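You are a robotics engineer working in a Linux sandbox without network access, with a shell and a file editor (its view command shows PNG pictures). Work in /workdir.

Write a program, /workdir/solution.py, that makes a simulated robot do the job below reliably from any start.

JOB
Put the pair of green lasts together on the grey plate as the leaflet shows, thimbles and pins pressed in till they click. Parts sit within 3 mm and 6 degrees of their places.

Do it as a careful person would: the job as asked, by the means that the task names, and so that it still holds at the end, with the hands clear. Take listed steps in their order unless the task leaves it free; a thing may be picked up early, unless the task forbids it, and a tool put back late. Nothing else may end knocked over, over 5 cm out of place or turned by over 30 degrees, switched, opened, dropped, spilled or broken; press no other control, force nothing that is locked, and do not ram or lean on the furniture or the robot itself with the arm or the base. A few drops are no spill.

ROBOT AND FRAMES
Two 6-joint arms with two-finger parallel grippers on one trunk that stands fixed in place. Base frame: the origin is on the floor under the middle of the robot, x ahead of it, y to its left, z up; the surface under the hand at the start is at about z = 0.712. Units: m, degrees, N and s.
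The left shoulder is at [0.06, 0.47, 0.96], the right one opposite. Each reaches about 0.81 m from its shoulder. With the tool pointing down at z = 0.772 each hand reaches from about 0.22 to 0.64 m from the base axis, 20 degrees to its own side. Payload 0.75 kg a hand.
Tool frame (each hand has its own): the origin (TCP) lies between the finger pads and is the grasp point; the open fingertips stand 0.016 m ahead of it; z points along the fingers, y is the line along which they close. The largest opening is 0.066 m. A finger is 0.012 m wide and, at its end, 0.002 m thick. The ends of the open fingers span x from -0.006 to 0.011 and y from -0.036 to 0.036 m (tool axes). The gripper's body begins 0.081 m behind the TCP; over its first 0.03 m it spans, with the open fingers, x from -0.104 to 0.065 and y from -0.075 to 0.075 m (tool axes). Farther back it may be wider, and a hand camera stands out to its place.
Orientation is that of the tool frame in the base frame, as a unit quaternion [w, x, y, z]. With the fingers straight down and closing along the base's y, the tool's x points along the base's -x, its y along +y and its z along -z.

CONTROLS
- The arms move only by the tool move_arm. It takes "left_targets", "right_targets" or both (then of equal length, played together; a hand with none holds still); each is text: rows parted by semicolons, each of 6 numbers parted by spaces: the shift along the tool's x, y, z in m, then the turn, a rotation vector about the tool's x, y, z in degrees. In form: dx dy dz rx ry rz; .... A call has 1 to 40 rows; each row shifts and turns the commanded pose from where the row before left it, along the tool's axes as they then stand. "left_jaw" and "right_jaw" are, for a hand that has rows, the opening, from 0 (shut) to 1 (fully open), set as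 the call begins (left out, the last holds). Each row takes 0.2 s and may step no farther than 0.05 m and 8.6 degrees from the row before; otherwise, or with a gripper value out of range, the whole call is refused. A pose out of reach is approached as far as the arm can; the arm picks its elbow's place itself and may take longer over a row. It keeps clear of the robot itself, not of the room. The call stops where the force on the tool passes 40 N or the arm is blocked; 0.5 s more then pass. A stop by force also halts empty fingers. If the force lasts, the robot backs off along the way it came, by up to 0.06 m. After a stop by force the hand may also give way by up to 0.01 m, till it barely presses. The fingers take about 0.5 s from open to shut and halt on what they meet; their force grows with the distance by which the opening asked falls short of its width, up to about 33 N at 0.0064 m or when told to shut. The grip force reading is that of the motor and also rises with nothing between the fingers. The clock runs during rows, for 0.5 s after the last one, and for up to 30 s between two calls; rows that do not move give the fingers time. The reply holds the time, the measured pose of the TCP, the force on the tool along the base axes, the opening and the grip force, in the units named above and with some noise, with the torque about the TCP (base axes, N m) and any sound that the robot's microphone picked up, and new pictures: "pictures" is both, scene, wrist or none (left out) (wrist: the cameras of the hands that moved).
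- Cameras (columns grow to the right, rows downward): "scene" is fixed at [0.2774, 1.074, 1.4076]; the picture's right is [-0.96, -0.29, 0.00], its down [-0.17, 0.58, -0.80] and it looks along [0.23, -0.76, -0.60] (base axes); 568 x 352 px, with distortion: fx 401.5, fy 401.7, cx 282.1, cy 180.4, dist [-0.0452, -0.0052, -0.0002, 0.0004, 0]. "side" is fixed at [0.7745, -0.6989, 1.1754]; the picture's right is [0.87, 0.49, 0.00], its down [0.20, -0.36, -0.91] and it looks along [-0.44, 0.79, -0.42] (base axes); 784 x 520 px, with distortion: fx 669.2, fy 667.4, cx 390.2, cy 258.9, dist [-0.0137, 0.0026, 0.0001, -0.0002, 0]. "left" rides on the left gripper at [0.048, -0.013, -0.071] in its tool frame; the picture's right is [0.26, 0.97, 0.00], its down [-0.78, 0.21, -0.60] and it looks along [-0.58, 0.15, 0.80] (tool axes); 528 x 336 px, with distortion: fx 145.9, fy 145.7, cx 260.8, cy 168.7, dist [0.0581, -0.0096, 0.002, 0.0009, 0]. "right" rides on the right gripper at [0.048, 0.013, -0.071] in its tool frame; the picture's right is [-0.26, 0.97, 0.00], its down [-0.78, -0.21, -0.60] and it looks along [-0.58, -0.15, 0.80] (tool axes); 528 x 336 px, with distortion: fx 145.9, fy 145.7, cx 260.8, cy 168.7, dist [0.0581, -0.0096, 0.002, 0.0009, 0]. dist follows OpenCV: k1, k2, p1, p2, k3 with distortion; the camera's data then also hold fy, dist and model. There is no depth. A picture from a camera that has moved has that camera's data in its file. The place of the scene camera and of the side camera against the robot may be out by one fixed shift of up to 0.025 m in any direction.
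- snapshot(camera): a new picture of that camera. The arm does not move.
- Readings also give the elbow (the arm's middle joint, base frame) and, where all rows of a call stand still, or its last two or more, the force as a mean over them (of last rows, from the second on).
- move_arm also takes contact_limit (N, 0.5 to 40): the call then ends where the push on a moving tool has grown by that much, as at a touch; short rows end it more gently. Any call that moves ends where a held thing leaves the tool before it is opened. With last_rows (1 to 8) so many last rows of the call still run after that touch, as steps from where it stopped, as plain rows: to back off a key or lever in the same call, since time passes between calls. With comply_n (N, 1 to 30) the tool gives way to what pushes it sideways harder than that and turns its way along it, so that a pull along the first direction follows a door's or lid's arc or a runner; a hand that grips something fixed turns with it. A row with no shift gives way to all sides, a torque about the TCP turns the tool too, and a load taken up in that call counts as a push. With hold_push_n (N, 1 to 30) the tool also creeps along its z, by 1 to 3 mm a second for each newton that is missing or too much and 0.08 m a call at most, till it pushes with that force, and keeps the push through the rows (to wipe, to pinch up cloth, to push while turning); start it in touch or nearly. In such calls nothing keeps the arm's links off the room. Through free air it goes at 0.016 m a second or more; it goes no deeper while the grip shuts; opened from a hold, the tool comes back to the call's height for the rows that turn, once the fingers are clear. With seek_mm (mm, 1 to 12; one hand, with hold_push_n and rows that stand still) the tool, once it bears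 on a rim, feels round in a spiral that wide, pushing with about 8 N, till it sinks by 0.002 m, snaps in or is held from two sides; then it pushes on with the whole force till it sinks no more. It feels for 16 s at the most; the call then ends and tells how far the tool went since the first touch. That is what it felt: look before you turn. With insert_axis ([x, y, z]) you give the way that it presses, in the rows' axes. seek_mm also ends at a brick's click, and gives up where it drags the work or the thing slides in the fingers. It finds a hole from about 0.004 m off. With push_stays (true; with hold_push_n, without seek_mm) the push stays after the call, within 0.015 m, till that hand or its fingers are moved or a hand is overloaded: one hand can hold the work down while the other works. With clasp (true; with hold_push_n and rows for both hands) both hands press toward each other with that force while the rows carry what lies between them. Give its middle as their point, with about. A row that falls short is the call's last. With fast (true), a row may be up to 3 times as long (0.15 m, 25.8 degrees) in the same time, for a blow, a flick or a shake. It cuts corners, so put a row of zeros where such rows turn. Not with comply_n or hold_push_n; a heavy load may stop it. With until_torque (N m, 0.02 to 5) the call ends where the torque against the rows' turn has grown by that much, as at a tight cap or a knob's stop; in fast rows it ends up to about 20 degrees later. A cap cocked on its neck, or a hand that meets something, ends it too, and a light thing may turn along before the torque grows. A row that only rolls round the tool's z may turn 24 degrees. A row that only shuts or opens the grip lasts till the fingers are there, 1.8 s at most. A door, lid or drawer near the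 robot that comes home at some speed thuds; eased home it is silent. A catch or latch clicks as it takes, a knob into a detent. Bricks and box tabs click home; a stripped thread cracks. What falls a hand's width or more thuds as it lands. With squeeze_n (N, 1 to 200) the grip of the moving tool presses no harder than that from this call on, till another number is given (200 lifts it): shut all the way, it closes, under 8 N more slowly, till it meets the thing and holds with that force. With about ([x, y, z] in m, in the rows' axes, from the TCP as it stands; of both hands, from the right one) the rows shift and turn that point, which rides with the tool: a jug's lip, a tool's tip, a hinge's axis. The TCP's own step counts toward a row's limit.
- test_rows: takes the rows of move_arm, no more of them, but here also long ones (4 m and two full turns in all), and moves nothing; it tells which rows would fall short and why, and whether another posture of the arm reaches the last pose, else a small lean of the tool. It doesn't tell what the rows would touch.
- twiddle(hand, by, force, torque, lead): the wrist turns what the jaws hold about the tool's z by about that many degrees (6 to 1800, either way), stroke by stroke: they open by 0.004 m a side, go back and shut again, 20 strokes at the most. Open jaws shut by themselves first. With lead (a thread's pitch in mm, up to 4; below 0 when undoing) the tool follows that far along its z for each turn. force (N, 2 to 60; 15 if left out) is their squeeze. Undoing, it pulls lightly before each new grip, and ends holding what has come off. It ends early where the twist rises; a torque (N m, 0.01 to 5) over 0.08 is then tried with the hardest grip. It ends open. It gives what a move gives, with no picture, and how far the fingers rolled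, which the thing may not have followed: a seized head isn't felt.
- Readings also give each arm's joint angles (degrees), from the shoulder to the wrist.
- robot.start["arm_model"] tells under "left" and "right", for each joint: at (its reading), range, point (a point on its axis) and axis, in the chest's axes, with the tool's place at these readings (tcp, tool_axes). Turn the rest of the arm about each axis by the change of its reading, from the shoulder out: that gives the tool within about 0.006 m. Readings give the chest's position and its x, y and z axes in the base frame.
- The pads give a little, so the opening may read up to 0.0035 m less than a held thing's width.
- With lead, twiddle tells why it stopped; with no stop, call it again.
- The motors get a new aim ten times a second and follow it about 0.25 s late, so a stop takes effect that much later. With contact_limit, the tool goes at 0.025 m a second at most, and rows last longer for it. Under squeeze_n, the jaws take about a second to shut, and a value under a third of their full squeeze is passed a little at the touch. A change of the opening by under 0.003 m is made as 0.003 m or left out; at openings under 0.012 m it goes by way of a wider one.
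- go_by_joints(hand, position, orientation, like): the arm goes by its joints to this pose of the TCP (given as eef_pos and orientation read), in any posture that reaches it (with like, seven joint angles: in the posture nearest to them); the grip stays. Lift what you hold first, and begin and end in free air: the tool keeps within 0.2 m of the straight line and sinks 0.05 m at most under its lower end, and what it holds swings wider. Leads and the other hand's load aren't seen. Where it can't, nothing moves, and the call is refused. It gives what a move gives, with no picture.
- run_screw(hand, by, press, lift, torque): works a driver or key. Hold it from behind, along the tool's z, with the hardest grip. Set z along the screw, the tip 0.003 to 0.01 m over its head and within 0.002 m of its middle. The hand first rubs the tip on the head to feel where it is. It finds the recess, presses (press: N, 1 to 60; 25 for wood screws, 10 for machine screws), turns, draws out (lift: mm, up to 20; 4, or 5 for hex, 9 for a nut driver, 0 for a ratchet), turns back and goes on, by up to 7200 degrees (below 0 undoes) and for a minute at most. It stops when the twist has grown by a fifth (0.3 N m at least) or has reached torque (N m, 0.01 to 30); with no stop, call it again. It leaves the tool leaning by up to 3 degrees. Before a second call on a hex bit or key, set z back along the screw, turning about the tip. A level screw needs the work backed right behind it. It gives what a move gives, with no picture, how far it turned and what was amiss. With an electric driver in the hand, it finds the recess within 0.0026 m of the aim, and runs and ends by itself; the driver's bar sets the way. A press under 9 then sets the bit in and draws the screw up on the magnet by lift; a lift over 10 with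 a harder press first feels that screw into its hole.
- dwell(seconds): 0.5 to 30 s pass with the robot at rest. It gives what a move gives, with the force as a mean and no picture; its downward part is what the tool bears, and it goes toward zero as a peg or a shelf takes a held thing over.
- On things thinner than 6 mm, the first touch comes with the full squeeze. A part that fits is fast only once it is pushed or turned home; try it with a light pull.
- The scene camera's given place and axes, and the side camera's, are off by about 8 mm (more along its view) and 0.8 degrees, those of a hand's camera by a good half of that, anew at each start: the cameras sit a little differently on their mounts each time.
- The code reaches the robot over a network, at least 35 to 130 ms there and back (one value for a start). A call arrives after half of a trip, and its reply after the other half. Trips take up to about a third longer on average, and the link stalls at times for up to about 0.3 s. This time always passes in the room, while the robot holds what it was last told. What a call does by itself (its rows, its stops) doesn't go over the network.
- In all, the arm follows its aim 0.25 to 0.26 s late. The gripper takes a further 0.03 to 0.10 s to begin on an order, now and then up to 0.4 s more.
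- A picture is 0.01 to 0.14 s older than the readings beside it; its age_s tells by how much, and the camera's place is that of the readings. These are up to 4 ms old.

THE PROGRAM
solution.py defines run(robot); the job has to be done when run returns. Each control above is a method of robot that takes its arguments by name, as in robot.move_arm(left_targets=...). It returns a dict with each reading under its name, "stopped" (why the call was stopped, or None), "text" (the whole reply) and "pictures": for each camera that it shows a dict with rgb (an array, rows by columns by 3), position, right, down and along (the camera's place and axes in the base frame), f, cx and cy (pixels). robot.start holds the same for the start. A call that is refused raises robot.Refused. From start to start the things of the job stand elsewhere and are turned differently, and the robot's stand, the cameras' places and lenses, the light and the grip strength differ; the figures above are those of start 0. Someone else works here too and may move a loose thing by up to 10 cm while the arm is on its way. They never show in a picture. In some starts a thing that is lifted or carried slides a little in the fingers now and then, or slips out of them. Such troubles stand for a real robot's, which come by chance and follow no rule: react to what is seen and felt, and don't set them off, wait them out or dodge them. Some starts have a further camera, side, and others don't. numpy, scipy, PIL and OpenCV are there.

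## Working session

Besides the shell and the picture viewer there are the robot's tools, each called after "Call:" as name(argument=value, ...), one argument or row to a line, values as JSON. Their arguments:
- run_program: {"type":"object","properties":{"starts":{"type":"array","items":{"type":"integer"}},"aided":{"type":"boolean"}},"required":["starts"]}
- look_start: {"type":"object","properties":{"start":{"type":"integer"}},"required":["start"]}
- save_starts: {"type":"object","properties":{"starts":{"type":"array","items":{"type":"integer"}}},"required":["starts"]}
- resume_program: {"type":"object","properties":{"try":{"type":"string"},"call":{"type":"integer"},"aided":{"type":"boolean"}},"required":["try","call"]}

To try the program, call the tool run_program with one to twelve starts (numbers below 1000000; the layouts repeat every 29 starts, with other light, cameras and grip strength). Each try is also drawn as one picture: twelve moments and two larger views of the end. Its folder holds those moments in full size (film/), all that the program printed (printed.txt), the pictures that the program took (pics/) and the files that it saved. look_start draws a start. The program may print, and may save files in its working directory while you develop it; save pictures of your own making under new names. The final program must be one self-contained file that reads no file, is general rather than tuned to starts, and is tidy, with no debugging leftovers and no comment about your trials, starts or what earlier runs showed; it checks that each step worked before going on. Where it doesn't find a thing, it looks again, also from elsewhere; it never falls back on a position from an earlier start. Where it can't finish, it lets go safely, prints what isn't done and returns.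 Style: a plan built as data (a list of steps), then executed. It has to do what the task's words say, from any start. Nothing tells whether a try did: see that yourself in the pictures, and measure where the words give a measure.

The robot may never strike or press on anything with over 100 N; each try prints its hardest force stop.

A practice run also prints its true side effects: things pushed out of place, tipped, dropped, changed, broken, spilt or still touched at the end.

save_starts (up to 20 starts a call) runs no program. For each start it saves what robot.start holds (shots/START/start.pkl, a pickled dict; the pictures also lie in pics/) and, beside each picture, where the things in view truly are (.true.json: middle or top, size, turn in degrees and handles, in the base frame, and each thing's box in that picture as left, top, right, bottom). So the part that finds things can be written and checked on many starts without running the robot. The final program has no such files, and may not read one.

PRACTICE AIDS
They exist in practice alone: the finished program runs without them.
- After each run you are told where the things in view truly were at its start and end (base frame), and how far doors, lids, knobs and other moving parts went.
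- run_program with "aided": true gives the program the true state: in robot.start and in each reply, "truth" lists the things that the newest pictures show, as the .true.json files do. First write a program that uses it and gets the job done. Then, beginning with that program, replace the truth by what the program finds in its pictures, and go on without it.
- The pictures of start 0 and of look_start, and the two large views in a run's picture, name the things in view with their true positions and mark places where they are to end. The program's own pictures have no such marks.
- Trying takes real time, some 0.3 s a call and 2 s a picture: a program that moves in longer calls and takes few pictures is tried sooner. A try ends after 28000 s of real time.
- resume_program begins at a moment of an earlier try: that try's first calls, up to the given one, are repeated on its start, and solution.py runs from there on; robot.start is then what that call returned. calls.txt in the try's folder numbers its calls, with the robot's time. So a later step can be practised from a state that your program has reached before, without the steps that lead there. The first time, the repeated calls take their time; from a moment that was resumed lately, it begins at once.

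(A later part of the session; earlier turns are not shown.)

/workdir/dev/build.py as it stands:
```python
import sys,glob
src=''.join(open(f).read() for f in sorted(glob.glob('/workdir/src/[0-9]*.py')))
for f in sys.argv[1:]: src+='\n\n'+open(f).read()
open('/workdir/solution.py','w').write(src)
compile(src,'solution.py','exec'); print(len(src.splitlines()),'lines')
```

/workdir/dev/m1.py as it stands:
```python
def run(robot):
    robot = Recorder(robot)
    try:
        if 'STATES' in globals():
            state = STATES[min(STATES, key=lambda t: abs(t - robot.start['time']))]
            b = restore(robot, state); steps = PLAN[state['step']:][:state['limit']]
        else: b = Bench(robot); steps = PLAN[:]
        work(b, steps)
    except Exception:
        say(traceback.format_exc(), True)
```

```bash
cd /workdir; cat src/20_models.py src/50_things.py src/60_bench.py
```

```text
# ---------------------------------------------------------------- shapes of the parts, in mm

# Level sections of the left last: height, back, front, four sine and three cosine terms of its side.
LAST_SECTIONS = [
    (0, -56.5, 66.4, 25.4, 1.3, 3.4, -3.8, -0.4, -3.2, -3.0),
    (7, -71.5, 72.4, 27.2, 2.9, 3.1, -3.2, 0.3, -3.5, -3.4),
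    (14, -73.2, 71.1, 27.5, 3.3, 3.0, -2.3, 0.0, -3.9, -3.3),
    (21, -72.7, 63.6, 26.8, 2.7, 3.1, -2.1, 0.5, -2.9, -2.7),
    (27, -71.3, 49.6, 26.4, 1.4, 3.1, -1.0, 1.0, -1.4, -1.7),
    (32.5, -70.0, 37.1, 26.0, 0.4, 2.9, -0.1, 1.1, -0.3, -0.8),
    (39, -67.3, 24.9, 23.8, -0.1, 2.3, 0.2, 1.0, -0.1, -0.1),
    (47, -64.0, 14.8, 19.5, -0.2, 2.0, 0.1, 1.0, -0.1, -0.1),
    (55, -61.2, 8.8, 16.7, -0.2, 1.9, 0.0, 1.0, 0.0, -0.2),
    (63.2, -57.1, 3.1, 13.4, 0.1, 1.2, 0.1, 1.1, -0.1, 0.0)]
CUT, STEP, CROWN = -22.74, 32.5, 63.2
BORE, PIN_HOLE, DOWEL = (-41.0, 1.3), (-10.05, 1.3), (8.26, -4.84)
PLATE_TOP, POCKET_FLOOR, RACK_HOLES = 12.26, 9.6, (-66.6, -22.2, 22.2, 66.6)
PEGS = [(-69.87, 25.03), (-69.87, 61.42), (72.7, 18.5), (70.04, 56.1)]
# Sections of a finger: depth along the tool, its extent in x, and its extent in y beyond the jaw.
FINGER_SECTIONS = np.array([(-68, -31, 31, 8.0, 54), (-57, -29, 30, 7.3, 50), (-50, -24.6, 22.9, 6.61, 27),
                            (-12, -10.94, 14.71, 2.84, 14.26), (16.45, -0.77, 8.92, 0.15, 2.12)])


def last_section(z, back, front, *terms):
    """A ring of 40 points, of which the first 23 lie ahead of the cut."""
    cut = np.arccos((2 * CUT - back - front) / (front - back))
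    a = np.r_[np.linspace(-cut, cut, 22, endpoint=False), np.linspace(cut, 2 * np.pi - cut, 18, endpoint=False)]
    side = np.c_[np.sin(np.outer(a, [1, 2, 3, 4])), np.cos(np.outer(a, [0, 1, 2]))] @ terms
    return np.c_[(back + front) / 2 + (front - back) / 2 * np.cos(a), side, np.full(40, z)]


def body_mesh():
    rings = np.array([last_section(*section) for section in LAST_SECTIONS])
    heel = rings[5:].copy()
    heel[0] += (heel[1] - heel[0]) * 0.01
    heel[:, :23] = np.linspace(heel[:, 0], heel[:, 22], 23, axis=1)
    return (loft(np.r_[rings[:6], heel], "green") + rim(circle(6.05, CROWN, BORE), "dark") + rim(circle(3.3, STEP, PIN_HOLE), "dark")
            + lathe([(2.6, STEP), (2.6, STEP + 5.5), (1.6, STEP + 6.5)], "bare", DOWEL, 10))


def block_mesh():
    rings = [last_section(*section)[:23] for section in LAST_SECTIONS[5:]]
    return (loft(rings, "green") + rim(circle(3.55, CROWN, PIN_HOLE), "dark")).moved(pose((0, 0, -STEP * MM)))


def heel_mesh():
    a = np.linspace(90, 270, 19) * DEG
    c = np.cos(a)
    edge = np.c_[15.87 + 32.01 * c, np.sin(a) * (20.07 - 2.73 * c + 4.4 * c ** 2 - 1.84 * c ** 4)]
    studs = [lathe([(2.32, 2.2), (2.32, 11.7), (1.4, 13.1)], "any", (-0.15, y), 10) for y in (-10.23, 10.23)]
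    return joined([loft([np.c_[edge, np.full(19, z)] for z in (0, 2.2)], "any")] + studs)


def thimble_mesh():
    return lathe([(3.8, -16), (5.65, -13.5), (5.65, 13), (7.8, 13), (7.8, 16)], "any") + rim(circle(3.45, 16), "dark")


def pin_mesh():
    return lathe([(1.3, -44), (2.5, -42), (2.5, 0), (6.15, 0), (6.15, 13), (4.5, 15)], "brass", n=12)


def tie_mesh():
    pegs = [lathe([(1.5, -22), (2.7, -20), (2.7, 0)], "any", (x, 0), 10) for x in (-43.3, 43.3)]
    return joined([box(53.5, 7.75, 14, "red")] + pegs)


def rack_mesh():
    return joined([box(85.5, 14.6, 21.7, "brass")] + [rim(circle(6.55, 21.7, (x, 0)), "dark") for x in (-66.6, 66.6)])


def plate_mesh(border):
    """The plate; its border serves to find it, but is too like its shadow to measure by."""
    pegs = joined([lathe([(3.89, PLATE_TOP), (3.89, 25.94), (2.09, 30)], "brass", at, 10) for at in PEGS])
    slab = box(88, 90, PLATE_TOP, "dark") if border else box(88, 90, POCKET_FLOOR, "dark").plain()
    return slab + pegs + pegs.mirrored()


def finger_rings(opening, levels):
    """Sections of the finger on the tool's +y side at the given depths."""
    x0, x1, y0, y1 = (np.interp(levels, FINGER_SECTIONS[:, 0], column) for column in FINGER_SECTIONS.T[1:])
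    half = opening / MM / 2
    return np.array([oblong(*section) for section in zip(x0, x1, y0 + half, y1 + half, levels)])


# ---------------------------------------------------------------- the things of the job

DOWN = about("y", 180)


def at(x=0.0, y=0.0, z=0.0, yaw=0.0):
    """A level pose given in mm."""
    return flat(x * MM, y * MM, yaw, z * MM)


def lying(height, pitch, roll=0):
    return pose((0, 0, height * MM), about("y", pitch) @ about("x", roll))


def centred(frame):
    """A pose as it stands over the bench, brought to the origin."""
    return shifted(frame, -np.r_[frame[:2, 3], TABLE])


class Kind:
    """A shape, with the pose in which it `lies` on the bench, `stands` in its rack, or `topples` to in a fall.

    It looks the same in so many `turns` about its z, and nearly so in so many `flips` about the vertical.
    """

    def __init__(self, mesh, lies=at(), stands=None, topples=(), turns=1, flips=2, grey=False):
        self.mesh, self.lies, self.stands, self.topples, self.flips, self.grey = mesh, lies, stands, topples, flips, grey
        self.middle = (mesh.points.min(0) + mesh.points.max(0)) / 2
        self.radius = np.linalg.norm(mesh.points - self.middle, axis=1).max()
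        self.spins = [at(yaw=360 * k / turns) for k in range(turns)]

    def aligned(self, frame, like):
        """A pose turned about its z toward another, as far as that makes no difference."""
        yaw, pitch = heading((inverse(frame) @ like)[:3, 0]), 360 / len(self.spins)
        return frame @ at(yaw=yaw if len(self.spins) > 2 else round(yaw / pitch) * pitch)

    def levelled(self, frame):
        """The exact pose of resting on the bench or in its rack, if the given one is close to that."""
        rests = [flat(*frame[:2, 3], heading(frame[:, 0 if rest[2, 2] > 0.5 else 2])) @ rest
                 for rest in (self.lies, self.stands) if rest is not None]
        return next((rest for rest in rests if abs(rest - frame)[2, 3] < 5 * MM and angle(rest[:3, 2], frame[:3, 2]) < 8), frame)

    def lookalikes(self, frame):
        """The poses of a resting thing that are easily taken for the given one."""
        middle = pose(carry(frame, self.middle))
        return [middle @ at(yaw=360 * k / self.flips) @ inverse(middle) @ frame for k in range(self.flips)]


PLATE = Kind(plate_mesh(border=False))
HEEL = Kind(heel_mesh(), flips=4, grey=True)
BODY = {"left": Kind(body_mesh(), topples=[lying(31.5, -3, -100), lying(27, -4, 96)]),
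        "right": Kind(body_mesh().mirrored(), topples=[lying(31.5, -3, 100), lying(27, -4, -96)])}
BLOCK = {"left": Kind(block_mesh()), "right": Kind(block_mesh().mirrored())}
GREEN = (*BODY.values(), *BLOCK.values())
THIMBLE = Kind(thimble_mesh(), lying(6.7, 85.3), turns=36, grey=True)
PIN = Kind(pin_mesh(), lying(6.1, 85), at(z=47.5), turns=24, flips=1)
TIE = Kind(tie_mesh(), None, at(z=26), turns=2, flips=1)
RACK = Kind(rack_mesh(), turns=2, flips=1)
REST = Kind(box(55, 13, 22, "brass").plain(), turns=2, flips=1)


class Thing:
    """A thing on the bench or in a hand; while held, its pose counts in the tool's frame."""

    def __init__(self, belief, name, kind):
        self.name, self.kind = name, kind
        self.pose = Estimate(belief, np.eye(4), spread(1, 1))
        self.known = self.checked = self.measured = self.seated = self.fallen = False
        self.holder = self.origin = None

    @property
    def frame(self):
        return self.holder.tool @ self.pose.value if self.holder else self.pose.value

    @property
    def middle(self):
        return carry(self.frame, self.kind.middle)

    @property
    def points(self):
        return carry(self.frame, self.kind.mesh.points)

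    @property
    def stands(self):
        """Whether it is upright with its pegs in holes."""
        return self.kind.stands is not None and self.frame[2, 2] > 0.9

    @property
    def leeway(self):
        """How far it may be from a guessed resting pose."""
        return loose_doubt(3, 10) + spread([5, 5, 2.5], 5) * self.fallen

    def put(self, frame, doubt):
        self.pose.reset(frame, doubt)
        self.known, self.holder = True, None

    def attach(self, arm):
        back = np.kron(np.eye(2), arm.tool[:3, :3].T)
        terms = [(self.pose, back)] + [(estimate, -back @ effect) for estimate, effect in arm.effects(self.frame[:3, 3])]
        self.pose.recast(inverse(arm.tool) @ self.frame, terms)
        self.holder, arm.held, self.seated, self.fallen = arm, self, False, False

    def detach(self):
        arm = self.holder
        self.pose.recast(self.frame, [(self.pose, np.kron(np.eye(2), arm.tool[:3, :3]))] + arm.effects(self.frame[:3, 3]))
        self.holder = arm.held = None


def loose_doubt(mm, degrees):
    """The doubt of a thing that may have slid and turned on what it stands on."""
    return spread([mm, mm, 0.1], [0.1, 0.1, degrees])


# ---------------------------------------------------------------- free space

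# The robot's stand is a slab that overhangs the bench.
SLAB_FRONT, SLAB_BOTTOM, SLAB_TOP = 0.18, 0.79, 0.836
CLUTTER_HEIGHT, STRAY = 0.07, 0.1


def overhung(points, bottom=0.0, margin=0.014):
    """How far those of some points that are above `bottom` reach under the slab, or into it."""
    beside = (points[:, 2] > bottom) & (points[:, 2] < SLAB_TOP + 5 * MM)
    return max(SLAB_FRONT + margin - points[beside, 0].min(initial=1), 0)


class Terrain:
    """The heights of everything on the bench, widened by various margins.

    The slab, and the clutter that is feared beyond the things that were seen, count in the two widest maps only.
    A further map holds all the places to which loose things may have strayed unseen.
    """

    LOW, CELL, SHAPE = np.array([0.0, -0.9]), 2 * MM, (450, 900)

    def __init__(self, things, cleared, floor, unseen):
        heights = np.full(self.SHAPE, floor, np.float32)
        self.strays = np.full(self.SHAPE, TABLE + unseen, np.float32)
        for thing in things:
            faces = thing.points[thing.kind.mesh.faces[thing.kind.mesh.solid]]
            tops, layer = faces[..., 2].max(1), np.zeros_like(heights)
            for k in np.argsort(tops):
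                cv2.fillConvexPoly(layer, self.cells(faces[k])[:, ::-1].copy(), float(tops[k]))
            heights = np.maximum(heights, layer)
            if thing.kind is not PLATE and not thing.seated:
                cv2.circle(layer, self.cells(thing.middle)[::-1].tolist(), int((STRAY + thing.kind.radius) / self.CELL), tops.max(), -1)
                self.strays = np.maximum(self.strays, layer)
        clutter = TABLE + np.clip(1.5 * (self.outside(np.r_[cleared, cleared * [0, 1, 1]]) - 0.025), 0, CLUTTER_HEIGHT)
        feared = np.maximum(heights, clutter)
        feared[:int(SLAB_FRONT / self.CELL) + 1] = SLAB_TOP
        self.near, self.close, self.wide, self.far = (cv2.dilate(layer, cv2.getStructuringElement(cv2.MORPH_ELLIPSE, (n, n)))
                                                      for layer, n in ((heights, 3), (heights, 5), (feared, 11), (feared, 25)))

    def outside(self, points):
        """How far each cell lies outside the hull of some points."""
        cells = np.ones(self.SHAPE, np.uint8)
        if len(points):
            cv2.fillConvexPoly(cells, cv2.convexHull(self.cells(points)[:, ::-1].copy()), 0)
        return np.minimum(cv2.distanceTransform(cells, cv2.DIST_L2, 3), 500) * self.CELL

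    def cells(self, points):
        return np.clip(((points[..., :2] - self.LOW) / self.CELL).round(), 0, np.array(self.SHAPE) - 1).astype(np.int32)

    def height(self, points):
        return self.near[tuple(self.cells(points).T)]

    def gaps(self, points, heights):
        """How far each point is above one of the height maps."""
        return points[:, 2] - heights[tuple(self.cells(points).T)]

    def climb(self, points):
        """How far a set of points has to rise to travel safely."""
        return max(0.022 - self.gaps(points, self.far).min(), 0.015 - self.gaps(points, self.strays).min(), 0)


# ---------------------------------------------------------------- travelling and looking

def attitude(toward, lean, yaw):
    """A tool that points down, turned by `yaw`, with its fingers tipped by `lean` toward a heading."""
    return about("z", toward) @ about("y", -lean) @ about("z", yaw - toward) @ DOWN


def route(arm, tool, bulk, terrain):
    """Joint angles out from under the slab and straight up, across above everything, and likewise down to a pose."""
    end = joints_for(arm.side, tool, 0)
    require(end is not None, f"the {arm.side} arm cannot reach a pose")

    def column(angles):
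        path = [angles]
        for way, length in ((AHEAD, overhung), (UP, terrain.climb)):
            foot = chain(arm.side, path[-1])[0]
            if length(carry(foot, bulk)):
                path += line(arm.side, path[-1], shifted(foot, way * length(carry(foot, bulk))), 0.02)
        return path

    up, down = column(arm.angles), column(end)[::-1]
    span = np.abs(down[0] - up[-1])
    across = np.linspace(up[-1], down[0], int(span[:3].max() / 3 + span.max() / 12) + 3)
    lifts = np.zeros(len(across))
    for k, angles in enumerate(across[1:-1], 1):
        while lifts[k] < 25 and terrain.climb(carry(chain(arm.side, angles - [0, lifts[k], 0, 0, 0, 0])[0], bulk)) > 2 * MM:
            lifts[k] += 0.5
    across[1:-1, 1] -= np.maximum.reduce([lifts[:-2], lifts[1:-1], lifts[2:]])
    return up[1:], list(across[1:]), down[1:]


def vantage(arm, target, distance, rotation, terrain):
    """The pose in which a hand's camera sees a point beside the fingers, or None if the arm cannot take it."""
    eye = target - distance * rotation @ about("y", -4)[:, 2]
    tool = pose(eye - rotation @ arm.mount.value[:3, 3], rotation)
    if joints_for(arm.side, tool, 6) is not None and terrain.gaps(carry(tool, arm.bulk()), terrain.wide).min() > 0.015:
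        return tool
    return None


class Bench:
    """Both arms and all the things."""

    def __init__(self, robot):
        self.belief = Belief()
        self.arms = {side: Arm(robot, side, self.belief) for side in SIGN}
        kinds = {"plate": PLATE, "rack": RACK, "tie": TIE, "rest": REST}
        for side in SIGN:
            kinds.update({f"{side} body": BODY[side], f"{side} block": BLOCK[side], f"{side} heel plate": HEEL,
                          f"{side} thimble": THIMBLE, f"{side} pin": PIN})
        self.things = {name: Thing(self.belief, name, kind) for name, kind in kinds.items()}
        self.plate, self.cleared, self.duds = self.things["plate"], np.zeros((0, 3)), []
        self.worker = self.arms["left"]

    def standing(self):
        return [thing for thing in self.things.values() if thing.known and not thing.holder]

    def nearest(self, point):
        return self.arms["left" if point[1] > 0 else "right"]

    def other(self, arm):
        return self.arms["right" if arm.side == "left" else "left"]

    def clear(self, thing):
        """Notes that the bench is free of clutter as far as a thing that was surely seen."""
        self.cleared, thing.checked = np.r_[self.cleared, thing.points[::5]], True

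    def terrain(self, without=None):
        """The terrain without one thing. What is held is carried low, as long as all the other things are known."""
        floor = min(without.points[:, 2].min(), TABLE) if without and without.known else TABLE
        low = self.worker.held and all(thing.known or thing.kind.radius < 0.03 for thing in self.things.values())
        return Terrain([thing for thing in self.standing() if thing is not without], self.cleared, floor, 0.018 if low else CLUTTER_HEIGHT)

    def drive(self, arm, tool, opening=None, descend=True):
        bulk = np.r_[arm.bulk(), arm.bulk(opening)]
        up, across, down = route(arm, tool, bulk, self.terrain())
        arm.parked, descend = False, descend or bool(overhung(carry(tool, bulk)))
        if opening is not None and len(up) > 1:
            arm.follow(up)
            up = []
        arm.follow(up + across + down * descend, opening)

    def park(self, arm):
        if not arm.parked:
            self.drive(arm, arm.home)
            arm.go_home()

    def travel(self, arm, tool, opening=None, descend=True):
        """Takes one arm to a pose, or to the travelling height if that is straight above it, with the other arm out of its way."""
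        self.park(self.other(arm))
        self.worker = arm
        self.drive(arm, tool, opening, descend)

    def assist(self, arm, target):
        """Brings the other hand's camera, if it can come, to see a point under this hand from the side."""
        helper, terrain, options = self.other(arm), self.terrain(), []
        if not helper.parked:
            return
        hand = KDTree(np.concatenate([carry(arm.tool, hand_points(arm.opening)) + UP * h for h in (-0.025, 0, 0.025)]))
        for distance, lean, aside, yaw in itertools.product((0.14, 0.17, 0.2, 0.23), (35, 45, 55, 65), range(-75, 76, 15),
                                                            (0, 60, -60, 120, -120, 180)):
            toward = heading(target - shoulder(helper.side)) + aside
            rotation = attitude(toward, lean, toward + yaw)
            merit = (0.6 + abs(rotation[:, 2] @ arm.tool[:3, 1])) * np.sin(lean * DEG) / (distance + 0.05) - abs(yaw) / 600
            options.append((merit, distance, rotation))
        for _, distance, rotation in sorted(options, key=lambda option: -option[0]):
            tool = vantage(helper, target, distance, rotation, terrain)
            if tool is None:
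                continue
            ray = np.linspace(target, carry(tool, helper.mount.value[:3, 3]), 16)[4:]
            if hand.query(ray)[0].min() < 0.015 or terrain.gaps(ray, terrain.near).min() < 5 * MM:
                continue
            path = sum(route(helper, tool, helper.bulk(WIDEST), terrain), [])[::-1]
            if all(hand.query(carry(chain(helper.side, angles)[0], helper.bulk(WIDEST)))[0].min() > 0.035 for angles in path):
                return self.drive(helper, tool, WIDEST)

    def viewpoint(self, arm, target, distance, yaw=None, lean=0, aside=0):
        """A pose, as near as can be to the one asked, from which a hand's camera sees a point."""
        toward, terrain = heading(target - shoulder(arm.side)), self.terrain()
        yaw = toward if yaw is None else yaw
        for further, more, spin in itertools.product((0, 0.025, 0.05, 0.08), (0, 8, 16, 24, 32, 40, 50, -10, -20),
                                                     (0, 30, -30, 60, -60, 180)):
            tool = vantage(arm, target, distance + further, attitude(toward + aside * (more < 20), lean + more, yaw + spin), terrain)
            if tool is not None:
                return tool
        return None

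    def aim_at(self, arm, target, distance, yaw=0, lean=0, aside=0):
        """Turns a camera on a point, and tells whether it could; the turn of the tool counts from the arm's direction."""
        tool = self.viewpoint(arm, target, distance, heading(target - shoulder(arm.side)) + yaw, lean, aside)
        if tool is not None:
            self.travel(arm, tool, WIDEST)
        return tool is not None

    def photograph(self, arm):
        view, other = arm.picture(), self.other(arm)
        if arm.opening > 0.06 and np.trace(arm.mount.doubt[:3, :3]) > (0.4 * MM) ** 2:
            self.sight_fingers(view, arm)
        mask_fingers(view, arm.tool, arm.opening)
        if not other.parked:
            fingers = fingers_mesh(other.opening)
            view.screens = [carry(other.tool, fingers.points)[fingers.triangles]]
        return view

    def look(self, arm, target=None, leeway=None):
        """Takes a picture and learns from every known thing in it; returns the view and the fit of the target."""
        view = self.photograph(arm)
        things = [thing for thing in self.things.values() if thing.known and thing.checked and thing.kind is not REST]
        for thing in things:
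            if thing is not self.plate and not thing.holder:
                thing.pose.loosen(loose_doubt(0.25, 0.25 * MM / thing.kind.radius / DEG))
        order = sorted(things, key=lambda thing: (thing.holder not in (None, arm), thing is not target, -thing.kind.radius))
        fits = {thing: self.sight(view, arm, thing, leeway=leeway if thing is target else None) for thing in order}
        return view, fits.get(target)

    def sight_fingers(self, view, arm):
        """Learns where the camera sits on the hand from where it sees the fingers."""
        tool = arm.tool
        rates = self.belief.rates([(arm.mount, -lever(tool[:3, 3] - view.camera[:3, 3]) @ np.kron(np.eye(2), tool[:3, :3]))])
        doubt = rates @ self.belief.doubt @ rates.T + spread(0.3, 0.3)
        fit = Fit(view, fingers_mesh(arm.opening), tool, doubt, blurs=(14, 12, 10, 8, 6, 5, 4, 3, 2, 1.4, 1, 0.7))
        if fit.quality > 0.6:
            self.belief.learn(rates, doubt, step_to(tool, fit.frame), fit.doubt)
            view.camera = arm.camera

    def around(self, view, thing):
        """A copy of a view that knows which other things may be seen before or behind a thing."""
        view = copy.copy(view)
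        for other in self.things.values():
            if other.known and other is not thing:
                rays = np.array([thing.middle, other.middle]) - view.camera[:3, 3]
                reach = np.arcsin(np.minimum([thing.kind.radius, other.kind.radius] / np.linalg.norm(rays, axis=1), 1))
                if angle(*rays) < reach.sum() / DEG:
                    triangles = [other.points[other.kind.mesh.triangles]]
                    view.screens, view.greenery = view.screens + triangles, view.greenery + triangles * (other.kind in GREEN)
        return view

    def sight(self, view, arm, thing, hints=(), leeway=None):
        """Fits one thing to a fresh view, and learns from it if the fit is sound.

        The further doubt `leeway` is granted only if the thing then fits clearly better. Otherwise a thing
        in the camera's own hand looks as it did before, and teaches nothing.
        """
        frame, ray = thing.frame, thing.middle - view.camera[:3, 3]
        place, distance = frame[:3, 3], np.linalg.norm(ray)
        if distance > 0.26 + thing.kind.radius * 1.5 or not view.shows(thing.points[::3]).any():
            return None
        terms = [(arm.mount, -lever(place - view.camera[:3, 3]) @ np.kron(np.eye(2), arm.tool[:3, :3]))]
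        terms += [(estimate, -effect) for estimate, effect in arm.effects(place)]
        if thing.holder:
            terms += [(thing.pose, np.kron(np.eye(2), thing.holder.tool[:3, :3]))] + thing.holder.effects(place)
        else:
            terms += [(thing.pose, np.eye(6))]
        rates = self.belief.rates(terms)
        blur = 0.002 * distance / thing.kind.radius
        doubt = rates @ self.belief.doubt @ rates.T + spread(1.2 * distance, blur / DEG)
        doubt[:3, :3] += np.outer(ray, ray) * blur ** 2
        fit = best_fit(self.around(view, thing), thing.kind.mesh, frame, doubt, hints)
        if leeway is not None:
            axes = rates[:, thing.pose.slot]
            moved = best_fit(self.around(view, thing), thing.kind.mesh, frame, doubt + axes @ leeway @ axes.T)
            if moved.sound and min(moved.worth - fit.worth, moved.quality - fit.quality) > (0.14 if thing.holder in (None, arm) else 0.07):
                thing.pose.loosen(leeway)
                return self.sight(view, arm, thing, [moved.frame])
        if fit.sound and (leeway is None or thing.holder is not arm):
            self.belief.learn(rates, doubt, step_to(frame, fit.frame), fit.doubt)
            view.camera = arm.camera
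        return fit
```

```bash
cd /workdir; cat src/80_work.py
```

```text
# ---------------------------------------------------------------- picking and placing

# Where a part is tried, in mm from where its seat is seen, till it goes in.
TRIALS = [(0, 0), (0, 0), (0, 0), (1.2, 0), (-1.2, 0), (0, 1.2), (0, -1.2)]
HOVER = 4 * MM


def sees(bench, arm, thing, leeway=None, worth=0.0):
    fit = bench.look(arm, thing, leeway)[1]
    return fit is not None and fit.sound and fit.worth > worth


def about_pads(arm, mm, degrees):
    """The doubt of a held thing that may slide and turn about the place where the fingers touch it."""
    carried = lever(arm.held.pose.value[:3, 3] - arm.grasp.pad)
    return carried @ spread(mm, degrees) @ carried.T


def grips(arm):
    return max(arm.grasp.width - 7 * MM, 1.2 * MM) < arm.opening < arm.grasp.width + 4 * MM


def watch(bench, arm):
    """Makes sure that the held thing is still in the fingers, and learns how it may have slid."""
    play, seen = arm.grasp.play + 1, []
    for eye in (arm, bench.other(arm)):
        if not eye.parked:
            seen.append(any(sees(bench, eye, arm.held, about_pads(arm, [3 * k, 0.5, 3 * k], [play, 8 * k, play])) for k in (1, 2.5)))
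            require(grips(arm), f"the {arm.held.name} has left the fingers")
    return seen


def confirm(bench, arm, thing):
    """Makes sure that a thing lies under the fingers, and the way round it was thought to."""
    view, fit = bench.look(arm, thing, loose_doubt(3, 6))
    if fit is None or fit.worth < 0.6:
        mark, frame = likeliest([bench.around(view, thing)], thing.kind, [(0, thing.frame)])
        if mark > 0.58 and np.linalg.norm(step_to(thing.frame, frame)[3:]) > 1:
            thing.put(frame, loose_doubt(2, 3))
            thing.measured, fit = True, None
    require(fit is not None and fit.sound, f"the {thing.name} does not lie as it seemed to")


def reach(bench, arm, thing, grasp):
    """Brings the fingers to where they are to hold a thing."""
    kind, held, terrain = thing.kind, inverse(grasp.tool), bench.terrain(without=thing)
    planned = stance(arm.side, kind, thing.frame, grasp.tool, grasp.hand, terrain)[1]

    def goal(height):
        return shifted(kind.aligned(thing.frame, planned @ held) @ grasp.tool, UP * height)

    bench.travel(arm, goal(0.03), grasp.opening, descend=False)
    for height in (0.03, 5 * MM):
        require(sees(bench, arm, thing, loose_doubt(3, 6)), f"the {thing.name} is not where it was")
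        arm.approach(goal(height), grasp.pad)
    confirm(bench, arm, thing)
    if not grasp.width:
        arm.grip(0)
    if grasp.low and (not grasp.width or terrain.gaps(carry(goal(0), grasp.hand), terrain.near).min() < 5 * MM):
        arm.settle(goal(3.5 * MM), grasp.pad, 0.9 * MM, 1.5 * MM, 4)
        arm.glide(goal(-4 * MM), grasp.pad, LIGHT_TOUCH)
    else:
        arm.settle(goal(0), grasp.pad, 0.9 * MM, 0.8 * MM, 6)
    note("at grasp", arm, thing, arm.miss(goal(0), grasp.pad))


def take(bench, arm, thing, grasp):
    """Closes the fingers on a thing."""
    reach(bench, arm, thing, grasp)
    arm.grasp, thing.origin = grasp, thing.frame
    arm.grip(min(grasp.width + 3 * MM, grasp.opening))
    arm.grip(0, grasp.squeeze)
    require(grips(arm), f"the fingers have missed the {thing.name}")
    thing.pose.loosen(spread([1.5, 1.5, 0.3], [1, 1, 4]))
    thing.attach(arm)
    thing.pose.observe(thing.kind.aligned(inverse(grasp.tool), thing.pose.value),
                       about_pads(arm, [20, 35 * grasp.width + 0.1, 20], [grasp.play, 30, grasp.play]))


def pick(bench, arm, thing, grasp):
    """Takes a thing and lifts it clear."""
    stood = thing.stands
    take(bench, arm, thing, grasp)
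    sees(bench, arm, thing)
    if stood:
        require(arm.glide(shifted(arm.tool, UP * 0.02), grasp.pad, 28, 0.03, 4 * MM) < 5 * MM, f"the {thing.name} is stuck")
    arm.rise(0.02)
    watch(bench, arm)
    note("lifted", arm, thing, step_to(thing.kind.aligned(inverse(grasp.tool), thing.pose.value), thing.pose.value))


class Delivery:
    """The way of a held thing into a seat."""

    def __init__(self, bench, arm, seat):
        self.bench, self.arm, self.seat, self.thing = bench, arm, seat, arm.held
        self.depth, self.aside = seat.entry - seat.release, seat.aside
        frame, terrain = shifted(seat.frame(bench), UP * seat.release), bench.terrain()
        for held in (inverse(self.thing.pose.value), arm.grasp.tool):
            value, self.planned = stance(arm.side, self.thing.kind, frame, held, arm.grasp.hand, terrain, self.depth + 0.02)
            if value < np.inf:
                break

    @property
    def tip(self):
        return carry(self.thing.pose.value, self.seat.tip)

    def goal(self, height):
        frame = self.thing.kind.aligned(self.seat.frame(self.bench) @ pose(self.aside), self.planned @ self.thing.pose.value)
        return shifted(frame @ inverse(self.thing.pose.value), UP * height)

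    def miss(self, height):
        return self.arm.miss(self.goal(height), self.tip)

    def askew(self):
        """Whether the thing has turned so far in the fingers that the hand has to come anew."""
        return np.linalg.norm(self.miss(0)[3:]) > 7 * DEG

    def come_near(self):
        self.bench.travel(self.arm, self.goal(self.seat.entry + 0.012), descend=False)
        for height in (0.012, HOVER + 2 * MM):
            watch(self.bench, self.arm)
            if self.askew():
                return
            self.arm.approach(self.goal(self.seat.entry + height), self.tip)

    def line_up(self, aside):
        """Hovers over the seat till the pictures agree; tells whether it came to that."""
        self.aside, height = aside, self.seat.entry + HOVER
        for _ in range(4):
            seen = watch(self.bench, self.arm)
            note(f"hover {np.array(seen, int)}", self.arm, self.thing, self.miss(height))
            if self.askew():
                return False
            off = np.hypot(*self.miss(height)[:2])
            self.arm.settle(self.goal(height), self.tip, 0.7 * MM, 2 * MM, 6)
            if off < 2 * MM:
                break
        return True

    def lower(self):
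        """Lowers the thing and tells whether it went in; if not, it is lifted off again."""
        self.arm.glide(self.goal(self.seat.release - 0.5 * MM), self.tip, self.seat.force, self.depth - 2 * MM)
        if self.seat.release:
            watch(self.bench, self.arm)
        miss = self.miss(self.seat.release)
        note("down", self.arm, self.thing, miss)
        if not self.depth or -miss[2] < max(2.8 * MM, self.depth - 5.7 * MM) and np.hypot(*miss[:2]) < 4 * MM:
            return True
        self.arm.rise(max(miss[2] + self.depth + HOVER, HOVER))
        return False


def place(bench, arm, seat):
    """Brings the held thing into a seat and lets it go. The other hand's camera helps with pins and after a miss."""
    thing, way = arm.held, None
    for count, trial in enumerate(TRIALS):
        if way is None or way.askew():
            way = Delivery(bench, arm, seat)
            way.come_near()
            if way.askew():
                continue
        if count or thing.stands and thing.kind is PIN:
            bench.assist(arm, carry(thing.frame, seat.tip) + UP * 5 * MM)
        if way.line_up(np.r_[trial, 0] * MM) and way.lower():
            thing.detach()
            arm.grip(min(arm.grasp.width + 8 * MM, arm.grasp.opening))
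            return arm.rise(0.03)
    raise Setback(f"the {thing.name} does not go in")


def drag(bench, arm, thing, hook, spot):
    """Draws a thing over the bench to a spot."""
    reach(bench, arm, thing, hook)
    with contextlib.suppress(Setback):
        arm.follow(line(arm.side, arm.angles, spot @ inverse(thing.frame) @ arm.tool, 0.008), push=arm.pressing(-3.5 * MM))
    note("dragged", arm, thing)
    thing.put(spot, loose_doubt(10, 20))
    thing.checked = False
    arm.grip(hook.opening)
    arm.rise(0.02)


def measure(bench, thing, ways):
    """Looks at a thing that was just let go over its seat, from where the hand is and then in the given ways."""
    arm, fall = bench.worker, min(SEATS[thing.name].error(bench, thing)[2], 0)
    thing.pose.loosen(spread([1, 1, 1 - fall / MM / 2], MM / thing.kind.radius / DEG))
    thing.pose.value = shifted(thing.frame, UP * fall * 0.7)
    for base in (bench.things[name] for name in SEATS[thing.name].bases):
        base.pose.loosen(loose_doubt(0.8, 1.2) * (base.kind in BODY.values()))
    seen = [sees(bench, eye, thing, spread(3, 6)) for eye in (bench.other(arm), arm) if not eye.parked]
    for way in ways if any(seen) else CLOSE_VIEWS:
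        if bench.aim_at(arm, thing.middle, 0.1 + thing.kind.radius, *way):
            seen.append(sees(bench, arm, thing, spread(3, 6), 0.56))
    note(f"measured {np.array(seen, int)}", arm, thing, SEATS[thing.name].error(bench, thing))
    require(any(seen[-2:]), f"the {thing.name} is not seen in its place")


def sits(bench, thing, limits, allowance=1.0):
    """Whether a thing is on its seat within limits: sideways and upward in mm, tilted and turned in degrees."""
    seat = SEATS[thing.name]
    error = seat.error(bench, thing, seat.datum)
    off = np.hypot(*error[:2]) / MM, -error[2] / MM, np.hypot(*error[3:5]) / DEG, abs(error[5]) / DEG
    return bool((np.array(off) < np.array(limits) * allowance).all())


def trust_seat(bench, thing):
    """Takes in that a thing stands level on its seat."""
    thing.pose.loosen(spread([0, 0, 0.5], [0.5, 0.5, 0]))
    thing.pose.observe(nudged(thing.frame, SEATS[thing.name].error(bench, thing)), spread([3, 3, 0.1], [0.1, 0.1, 3]))


# ---------------------------------------------------------------- after a setback

def put_back(bench, arm):
    """Returns a thing that is still in the fingers to where it was taken from."""
    thing = arm.held
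    if thing and grips(arm):
        racked = thing.kind.stands is not None and thing.origin[2, 2] > 0.9
        arm.rise(0.015)
        place(bench, arm, Seat([], thing.origin, tip=SEATS[thing.name].tip / MM, entry=18 * racked))


def open_hand(bench, arm):
    """Opens the fingers. What they held is reckoned to have dropped on its seat, on its old place, or between."""
    thing = arm.held
    if thing:
        thing.detach()
        below = shifted(thing.origin, (thing.frame - thing.origin)[:3, 3] * [1, 1, 0])
        near = [frame for frame in (thing.origin, SEATS[thing.name].frame(bench)) if np.hypot(*(frame - below)[:2, 3]) < 0.025]
        thing.put((near + [below])[0], loose_doubt(10, 20))
        thing.checked, thing.fallen = False, True
    if not arm.parked:
        arm.grip(np.clip(arm.opening + 8 * MM, 0.02, WIDEST))


def recover(bench):
    """Empties the working hand and takes both arms to their resting poses."""
    arm = bench.worker
    for remedy, subject in [(put_back, arm), (open_hand, arm)] + [(Bench.park, bench.other(arm)), (Bench.park, arm)] * 2:
        try:
            remedy(bench, subject)
        except Setback as setback:
            print(f"While recovering: {setback}")
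            say(f"!!!! recovering: {setback}")


# ---------------------------------------------------------------- the steps of the job

def fit(bench, thing, attempt):
    """Moves a part to its seat, or to a spot from which it can be taken there. Tells whether it now sits."""
    seat, askew, thing.measured = SEATS[thing.name], thing.measured, False
    if not askew:
        locate(bench, thing)
    if askew or not sits(bench, thing, seat.limits, 1.5):
        arm, grasp, target = choose(bench, thing, seat)
        note(f"== {thing.name} cost {thing.cost:.1f} {'seat' if target is seat else 'relay'}", arm, thing)
        if grasp in GRASPS[thing.kind]:
            pick(bench, arm, thing, grasp)
            place(bench, arm, target)
        else:
            drag(bench, arm, thing, grasp, target.local)
        if target is not seat:
            return False
    final, thing.fallen = thing.kind not in (HEEL, *PRESSES), True
    measure(bench, thing, CLOSE_VIEWS * final)
    thing.seated = sits(bench, thing, seat.limits, 1.3 if attempt > 2 else 1)
    thing.measured = not thing.seated
    if thing.seated and final:
        trust_seat(bench, thing)
    return thing.seated


def tuck(bench, thing, attempt):
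    """Draws the fingertips over the rim of a heel plate's pocket, both ways. Tells whether it is felt and seen to lie flush."""
    if not thing.seated and not fit(bench, thing, attempt):
        return False
    seat, caught = SEATS[thing.name], False

    def goal(height):
        return shifted(seat.frame(bench) @ touch.tool, UP * height)

    for touches in TUCKS:
        try:
            arm, touch, _ = choose_touch(bench, thing, seat.frame(bench), touches)
        except Setback:
            continue
        bench.travel(arm, goal(0.02), touch.opening)
        thing.pose.loosen(spread(1, 3))
        bench.look(arm)
        arm.approach(goal(5 * MM), FINGERTIP)
        arm.settle(goal(4 * MM), FINGERTIP, MM, 1.5 * MM, 4)
        arm.glide(goal(-4 * MM), FINGERTIP, LIGHT_TOUCH)
        note("tuck", arm, thing, arm.miss(goal(0), FINGERTIP))
        with contextlib.suppress(Setback):
            arm.grip(touch.width, squeeze=8)
        note("tucked", arm, thing, arm.miss(goal(0), FINGERTIP))
        caught = arm.opening > touch.width + 2.3 * MM
        if caught:
            arm.grip(arm.opening + 4 * MM)
        arm.rise(0.02)
    thing.seated = False
    measure(bench, thing, CLOSE_VIEWS)
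    flush = (attempt > 2 or not caught) and sits(bench, thing, FLUSH, 1 + attempt // 2 * 0.7)
    thing.seated = flush or attempt % 2 == 0 and sits(bench, thing, seat.limits)
    thing.measured = not thing.seated
    if flush:
        trust_seat(bench, thing)
    return flush


def press(bench, thing, attempt):
    """Pushes a thimble or a pin home with the fingertips. Tells whether it has clicked."""
    seat = SEATS[thing.name]
    if not thing.seated and not fit(bench, thing, attempt):
        return False
    arm, touch, tool = choose_touch(bench, thing, seat.frame(bench), PRESSES[thing.kind])

    def goal(height):
        top = shifted(thing.frame, UP * seat.error(bench, thing)[2]) @ touch.tool
        return pose(carry(top, FINGERTIP) - tool[:3, :3] @ FINGERTIP + UP * height, tool[:3, :3])

    def proud():
        return max(-seat.error(bench, thing)[2], 0)

    bench.travel(arm, goal(proud() + 0.015), touch.opening)
    seen = sees(bench, arm, thing, spread([2, 2, 6], 4))
    arm.approach(goal(proud() + 4 * MM), FINGERTIP)
    thing.seated = sees(bench, arm, thing) or seen
    require(thing.seated, f"the {thing.name} is not in its hole")
    arm.settle(goal(proud() + 3 * MM), FINGERTIP, 0.7 * MM, 1.5 * MM, 5)
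    snaps = arm.snaps
    note("press", arm, thing, arm.miss(goal(0), FINGERTIP))
    with contextlib.suppress(Setback):
        arm.glide(goal(-6 * MM), FINGERTIP, 30, 0.06, 3 * MM)
    note(f"pressed {arm.snaps - snaps}", arm, thing, arm.miss(goal(0), FINGERTIP))
    left = -arm.miss(goal(0), FINGERTIP)[2]
    thing.pose.loosen(spread([0.5, 0.5, 1], 1))
    thing.pose.value = shifted(thing.frame, UP * (np.clip(left, 0, proud()) - proud()))
    arm.rise(0.025)
    if arm.snaps > snaps:
        trust_seat(bench, thing)
        return True
    measure(bench, thing, CLOSE_VIEWS)
    return attempt > 1 and sits(bench, thing, (2.5, 1.2, 5, 180))
```

```bash
cd /workdir; cat dev/mks.py dev/rec.py dev/lib.py tmp/pic.py tmp/st.py; cat runs/036_start137/calls.txt | sed -n '50,160p' | cut -c1-90 | awk 'NR%6==0'
```

```text
# mks.py RUN:K:LIMIT ... : writes dev/state.py with several states, chosen by the robot's time
import sys,pickle,base64,zlib
S={}
for arg in sys.argv[1:]:
    run,name,limit=arg.split(':'); st=pickle.load(open(f'/workdir/runs/{run}/state_{name}.pkl','rb'))
    st['step']=int(name); st['limit']=int(limit); st['start']=dict(st['start']); st['start']['pictures']={k:{a:b for a,b in p.items() if a!='rgb'} for k,p in st['start']['pictures'].items()}
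    S[max(a['reply']['time'] for a in st['arms'].values())]=st; print(run,'call',st['n'])
open('/workdir/dev/state.py','w').write('import base64,zlib\nSTATES=pickle.loads(zlib.decompress(base64.b64decode(%r)))\n'%base64.b64encode(zlib.compress(pickle.dumps(S))))
import pickle, time, os, traceback, sys
np.set_printoptions(precision=2, suppress=True, linewidth=200)
class Recorder:
    def __init__(s, robot):
        s.robot, s.start, s.Refused, s.log = robot, robot.start, robot.Refused, []
        s.f = open('log.pkl', 'wb'); pickle.dump(('start', {}, robot.start), s.f); s.n = 0; s.truth = robot.start.get('truth')
    def __getattr__(s, name):
        if name.startswith('__'): raise AttributeError(name)
        def call(**kw):
            r = getattr(s.robot, name)(**kw); s.n += 1; r['n'] = s.n
            pickle.dump((name, kw, r), s.f); s.f.flush(); s.truth = r.get('truth') or s.truth
            if r.get('heard') or r.get('stopped'): say(f"{s.n:4d} ** heard {r.get('heard')} stopped {r.get('stopped')}")
            return r
        return call
import glob,sys,pickle,os,json,time,copy,itertools
for f in sorted(glob.glob('/workdir/src/[1-9]*.py')): exec(compile(open(f).read(),f,'exec'))
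sys.path.insert(0,'/workdir/dev')
import data as D, base as B
from data import sheet, plot
np.set_printoptions(precision=2,suppress=True,linewidth=200)
def draw(view,lines,sc=2,box=None,gamma=1):
    im=cv2.resize((255*(np.clip(view.rgb,0,255)/255)**gamma).astype(np.uint8),None,fx=sc,fy=sc,interpolation=cv2.INTER_CUBIC)
    for l in lines:
        px=l.line.pixels if hasattr(l,'line') else l.pixels; w=getattr(l,'trust',np.ones(len(px)))
        for u,t in zip(px,w if len(w)==len(px) else np.zeros(len(px))): cv2.circle(im,tuple(((u+.5)*sc-.5).round().astype(int).tolist()),1 if sc>1.5 else 0,(255,0,255) if t>.5 else (0,160,255),-1)
    if box is not None:
        x0,y0,x1,y1=[int(b*sc) for b in box]; im=im[max(y0,0):y1,max(x0,0):x1]
    return im
def gn(V,x,prior,state,idx,sigs,h=1e-5,verbose=True,wt=1.):
    """state(x,v)->(mesh,frame): frame in the world of v['view'].camera"""
    x=np.array(x,float); n=len(x)
    for sig in sigs:
        r0,Jp=prior(x); data=[]
        for v in V:
            mesh,T=state(x,v); view=v['view']; l=Outline(view,mesh,T,v.get('others',())); v['line']=l
            if 'keep' in v:
                m=v['keep'](carry(inverse(T),l.points))
                for a in('edges','share','points','cues','pixels','flow','across','rates'): setattr(l,a,getattr(l,a)[m])
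            if len(l.cues)<6: v['rms']=v['w']=0; continue
            pos,st=l.peaks(view,np.ceil(2.5*sig+1)); I=np.array(idx(v)); J=[]
            for i in I:
                y=x.copy(); y[i]+=h; m2,T2=state(y,v); a,b=m2.points[l.edges[:,0]],m2.points[l.edges[:,1]]
                J.append(((carry(T2,a+(b-a)*l.share)-l.points)*l.rates[:,:3]).sum(1)/h)
            data.append((v,I,np.stack(J,1),pos,st))
        dx=np.zeros(n)
        for it in range(4):
            H=Jp.T@Jp; b=-Jp.T@r0
            for v,I,J,pos,st in data:
                mu,w=match(pos,st,J@dx[I],sig); ww=wt*w/sig**2
                H[np.ix_(I,I)]+=J.T@(J*ww[:,None]); b[I]+=J.T@(ww*mu)
                e=mu-J@dx[I]; v['rms']=np.sqrt(np.sum(w*e**2)/(w.sum()+1e-9)); v['w']=w.mean(); v['line'].trust=w
            dx=np.linalg.solve(H,b)
        x+=dx
    if verbose: print('rms',round(np.mean([v['rms'] for v in V]),3),'w',round(np.mean([v['w'] for v in V]),3),flush=True)
    return x,np.sqrt(np.diag(np.linalg.inv(H)))
def capprior(x0,sg,reg=None):
    if reg is None: return lambda x:((x-x0)/sg,np.diag(1/sg))
    return lambda x:(np.r_[(x-x0)/sg,reg@x],np.r_[np.diag(1/sg),reg])
def things(s):
    T={}
    for f in glob.glob(f'/workdir/shots/{s%29}/pics/*.true.json'):
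        for t in json.load(open(f))['things']:
            if 'centre' in t: T[t['name'],tuple(t['centre'])]=t
    return list(T.values())
def load(run):
    L=[]
    with open(f'/workdir/runs/{run}/log.pkl','rb') as f:
        try:
            while True: L.append(pickle.load(f))
        except EOFError: pass
    return L
class End(BaseException): pass
class Replay:
    class Refused(Exception): pass
    def __init__(s,run): s.L=load(run); s.start=s.L[0][2]; s.n=0; s.truth=s.start.get('truth')
    def __getattr__(s,name):
        if name.startswith('__'): raise AttributeError(name)
        def call(**kw):
            pic=bool(kw.get('pictures'))
            if s.n+1>=len(s.L): raise End()
            if not pic and s.L[s.n+1][1].get('pictures'): return s.L[s.n][2]
            s.n+=1
            while pic and not s.L[s.n][1].get('pictures'):
                s.n+=1
                if s.n>=len(s.L): raise End()
            s.truth=s.L[s.n][2].get('truth') or s.truth
            return s.L[s.n][2]
        return call
KINDS={n:t.kind for n,t in [(n,type('T',(),{'kind':k})) for n,k in {**{'plate':PLATE,'rack':RACK,'tie':TIE,'rest':REST},**{f'{s} {n}':k for s in SIGN for n,k in (('body',BODY[s]),('block',BLOCK[s]),('heel plate',HEEL),('thimble',THIMBLE),('pin',PIN))}}.items()]}
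def fits(run):
    F=[]
    with open(f'/workdir/runs/{run}/fits.pkl','rb') as f:
        try:
            while True: F.append(pickle.load(f))
        except EOFError: pass
    return F
def replies(run): return {r.get('n',i):r for i,(_,_,r) in enumerate(load(run))}
def view_of(R,f):
    v=View(R[f['n']]['pictures'][f['side']],f['camera'],f['balance']); mask_fingers(v,f['tool'],f['opening']); v.greenery=[carry(T,KINDS[k].mesh.points)[KINDS[k].mesh.triangles] for k,T in f['frames'].items() if k!=f['name'] and KINDS[k] in GREEN]; return v
def screens_of(f): return [carry(T,KINDS[k].mesh.points)[KINDS[k].mesh.triangles] for k,T in f['frames'].items() if k!=f['name']]+([carry(f['other'][0],fingers_mesh(f['other'][1]).points)[fingers_mesh(f['other'][1]).triangles]] if f.get('other') else [])
def crop(R,f,frame=None,size=420,gamma=0.7,bare=False,half=None):
    v=view_of(R,f); k=KINDS[f['name']]; T=f['frame'] if frame is None else frame
    px=v.pixels(carry(T,k.mesh.points)); c=(px.min(0)+px.max(0))/2; h=half or max(np.ptp(px,axis=0).max()/2*1.35,22); sc=size/2/h
    M=np.array([[sc,0,size/2-sc*c[0]],[0,sc,size/2-sc*c[1]]])
    im=cv2.warpAffine((255*(np.clip(v.rgb,0,255)/255)**gamma).astype(np.uint8),M,(size,size),flags=cv2.INTER_CUBIC)
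    if not bare:
        v.screens=screens_of(f); l=Outline(v,k.mesh,T)
        if len(l.cues):
            pl,st=l.peaks(v,3); _,w=match(pl,st,np.zeros(len(pl)),0.7)
            for u,t in zip(l.pixels,w): cv2.circle(im,tuple((M@np.r_[u,1]).round().astype(int).tolist()),2 if sc>3 else 1,(255,0,255) if t>.5 else (0,160,255),-1)
    cv2.putText(im,f"{f['n']} {f['name']} w{f['worth']:.2f} s{f['surprise']:.0f}",(4,14),0,0.45,(255,255,0),1)
    return im
def grid(ims,cols,path='/workdir/tmp/g.png'):
    ims=list(ims); ims+=[ims[0]*0]*(-len(ims)%cols)
    cv2.imwrite(path,np.vstack([np.hstack(ims[i:i+cols]) for i in range(0,len(ims),cols)])[...,::-1])
exec(open('/workdir/dev/lib.py').read())
R=replies(sys.argv[1]); a,b=int(sys.argv[2]),int(sys.argv[3]); ims=[]
for n,r in R.items():
    if a<=n<=b and r.get('pictures'):
        for k,p in r['pictures'].items():
            if k in SIGN and n>0:
                im=np.ascontiguousarray(p['rgb']).astype(np.uint8); cv2.putText(im,f'{n} {k}',(4,14),0,0.5,(255,255,0),1); ims.append(im)
print(len(ims)); grid(ims[:6],2)
# helpers: restore a bench from a saved state
exec(open('/workdir/dev/lib.py').read())
_n=open('/workdir/dev/note.py').read(); exec(_n[_n.index('def restore'):_n.index("FITS =")])
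def say(*a): print(*a)
def note(*a): pass
class Fake: pass
def bench_of(run,k): return restore(Fake(),pickle.load(open(f'/workdir/runs/{run}/state_{k}.pkl','rb')))
def desc(g):
    z=g.tool[:3,2]; return f"y{heading(g.tool[:3,1])-90:.0f} p{np.degrees(np.arcsin(z[0])):.0f} r{np.degrees(np.arcsin(z[1])):.0f}"
55 180.9 s go_by_joints
61 206.2 s move_arm
67 227.4 s move_arm
73 249.4 s move_arm
79 271.8 s move_arm
85 282.8 s move_arm
91 301.4 s move_arm
97 312.9 s move_arm
103 321.6 s move_arm
109 351.5 s move_arm
115 376.1 s move_arm
121 420.2 s move_arm
127 456.1 s move_arm
133 499.1 s move_arm
139 537.1 s move_arm
145 556.5 s move_arm
151 582.2 s move_arm
157 604.6 s move_arm
```

```bash
cd /workdir; python3 dev/mks.py 036_start135:3:1 036_start137:1:1; echo "ATTEMPTS=1" > dev/one.py; python3 dev/build.py dev/rec.py dev/note.py dev/state.py dev/one.py dev/m1.py; ls runs/*/log.pkl | wc -l; du -sh runs; ls runs/*/log.pkl | tail -40 | tr '\n' ' '; ls shots | wc -l; ls shots/3/ shots/3/pics
```

```text
036_start135 call 197
036_start137 call 53
2187 lines
39
3.5G	runs
runs/004_start0/log.pkl runs/005_start0/log.pkl runs/006_start11/log.pkl runs/007_start11/log.pkl runs/008_start11/log.pkl runs/009_start0/log.pkl runs/009_start11/log.pkl runs/010_start0/log.pkl runs/011_start0/log.pkl runs/011_start19/log.pkl runs/012_start19/log.pkl runs/013_start29/log.pkl runs/013_start31/log.pkl runs/013_start32/log.pkl runs/013_start34/log.pkl runs/013_start36/log.pkl runs/013_start42/log.pkl runs/013_start44/log.pkl runs/013_start47/log.pkl runs/013_start51/log.pkl runs/013_start54/log.pkl runs/013_start55/log.pkl runs/013_start57/log.pkl runs/014_start3/log.pkl runs/015_start3/log.pkl runs/019_start63/log.pkl runs/021_start77/log.pkl runs/022_start86/log.pkl runs/023_start84/log.pkl runs/024_start78/log.pkl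 runs/025_start76/log.pkl runs/026_start83/log.pkl runs/027_start84/log.pkl runs/028_start76/log.pkl runs/030_start106/log.pkl runs/031_start91/log.pkl runs/032_start88/log.pkl runs/033_start106/log.pkl runs/035_start124/log.pkl 29
shots/3/:
pics
start.pkl

shots/3/pics:
000_left.json
000_left.png
000_left.true.json
000_right.json
000_right.png
000_right.true.json
000_scene.json
000_scene.png
000_scene.true.json
000_side.json
000_side.png
000_side.true.json
```

Call:
resume_program(
  try="036_start135",
  call=197,
  aided=true,
)

```text
start 135: the program ran to its end; ended at 768 s after 104 calls; force stops 0; side effects: none; picture: runs/037_start135/film.png
truly, at the start (base frame, m): heel plate middle [0.372, 0.283, 0.718], turned -16.0 degrees; left last body middle [0.259, 0.213, 0.743], turned 180.0 degrees; left instep block middle [0.266, 0.294, 0.727], turned 4.0 degrees; heel plate middle [0.213, -0.294, 0.718], turned -66.0 degrees; right last body middle [0.323, -0.075, 0.744], turned -2.0 degrees; right instep block middle [0.212, -0.161, 0.727], turned 17.0 degrees; pair tie middle [0.271, 0.381, 0.734], turned 1.0 degrees; steel thimble middle [0.349, -0.323, 0.719], turned 113.0 degrees; brass pin middle [0.282, -0.225, 0.745], turned -90.0 degrees; steel thimble middle [0.378, -0.27, 0.719], turned -158.0 degrees; brass pin middle [0.326, -0.225, 0.745], turned -90.0 degrees; right shoe last middle [0.536, 0.231, 0.749], turned 3.0 degrees; left shoe last middle [0.54, 0.139, 0.749], turned -3.0 degrees; pairing plate middle [0.304, 0.07, 0.727], turned -90.0 degrees; pin rack middle [0.304, -0.225, 0.723], turned -90.0 degrees; tie rest middle [0.271, 0.381, 0.723], turned 1.0 degrees
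truly, at the end (base frame, m): heel plate middle [0.253, 0.112, 0.728], turned 0.0 degrees; left last body middle [0.259, 0.213, 0.743], turned 180.0 degrees; left instep block middle [0.266, 0.294, 0.727], turned 4.0 degrees; heel plate middle [0.213, -0.294, 0.718], turned -66.0 degrees; right last body middle [0.323, -0.075, 0.744], turned -2.0 degrees; right instep block middle [0.212, -0.161, 0.727], turned 17.0 degrees; pair tie middle [0.271, 0.381, 0.734], turned 1.0 degrees; steel thimble middle [0.349, -0.323, 0.719], turned 113.0 degrees; brass pin middle [0.282, -0.225, 0.745], turned -90.0 degrees; steel thimble middle [0.378, -0.27, 0.719], turned -158.0 degrees; brass pin middle [0.326, -0.225, 0.745], turned -90.0 degrees; heel strap middle [0.206, 0.454, 0.765], turned to 0.0 degrees (shut 0.0, open 150.0); right shoe last middle [0.257, 0.453, 0.748], turned -2.0 degrees; tie rest middle [0.271, 0.381, 0.723], turned 1.0 degrees; right lasted sandal middle [0.257, 0.451, 0.747], turned -2.0 degrees; heel strap middle [0.206, 0.535, 0.765], turned to 0.0 degrees (shut 0.0, open 150.0)
truly, parts that move: heel strap turns from 0 (shut) to 150 (open) degrees: 0 at the start, 0 to 0 on the way, 0 at the end; heel strap turns from 0 (shut) to 150 (open) degrees: 0 at the start, 0 to 0 on the way, 0 at the end; heel strap turns from 0 (shut) to 150 (open) degrees: 0 at the start, 0 to 0 on the way, 0 at the end
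To fit the right heel plate: the right heel plate is not in sight
Not done: fit the right heel plate
```

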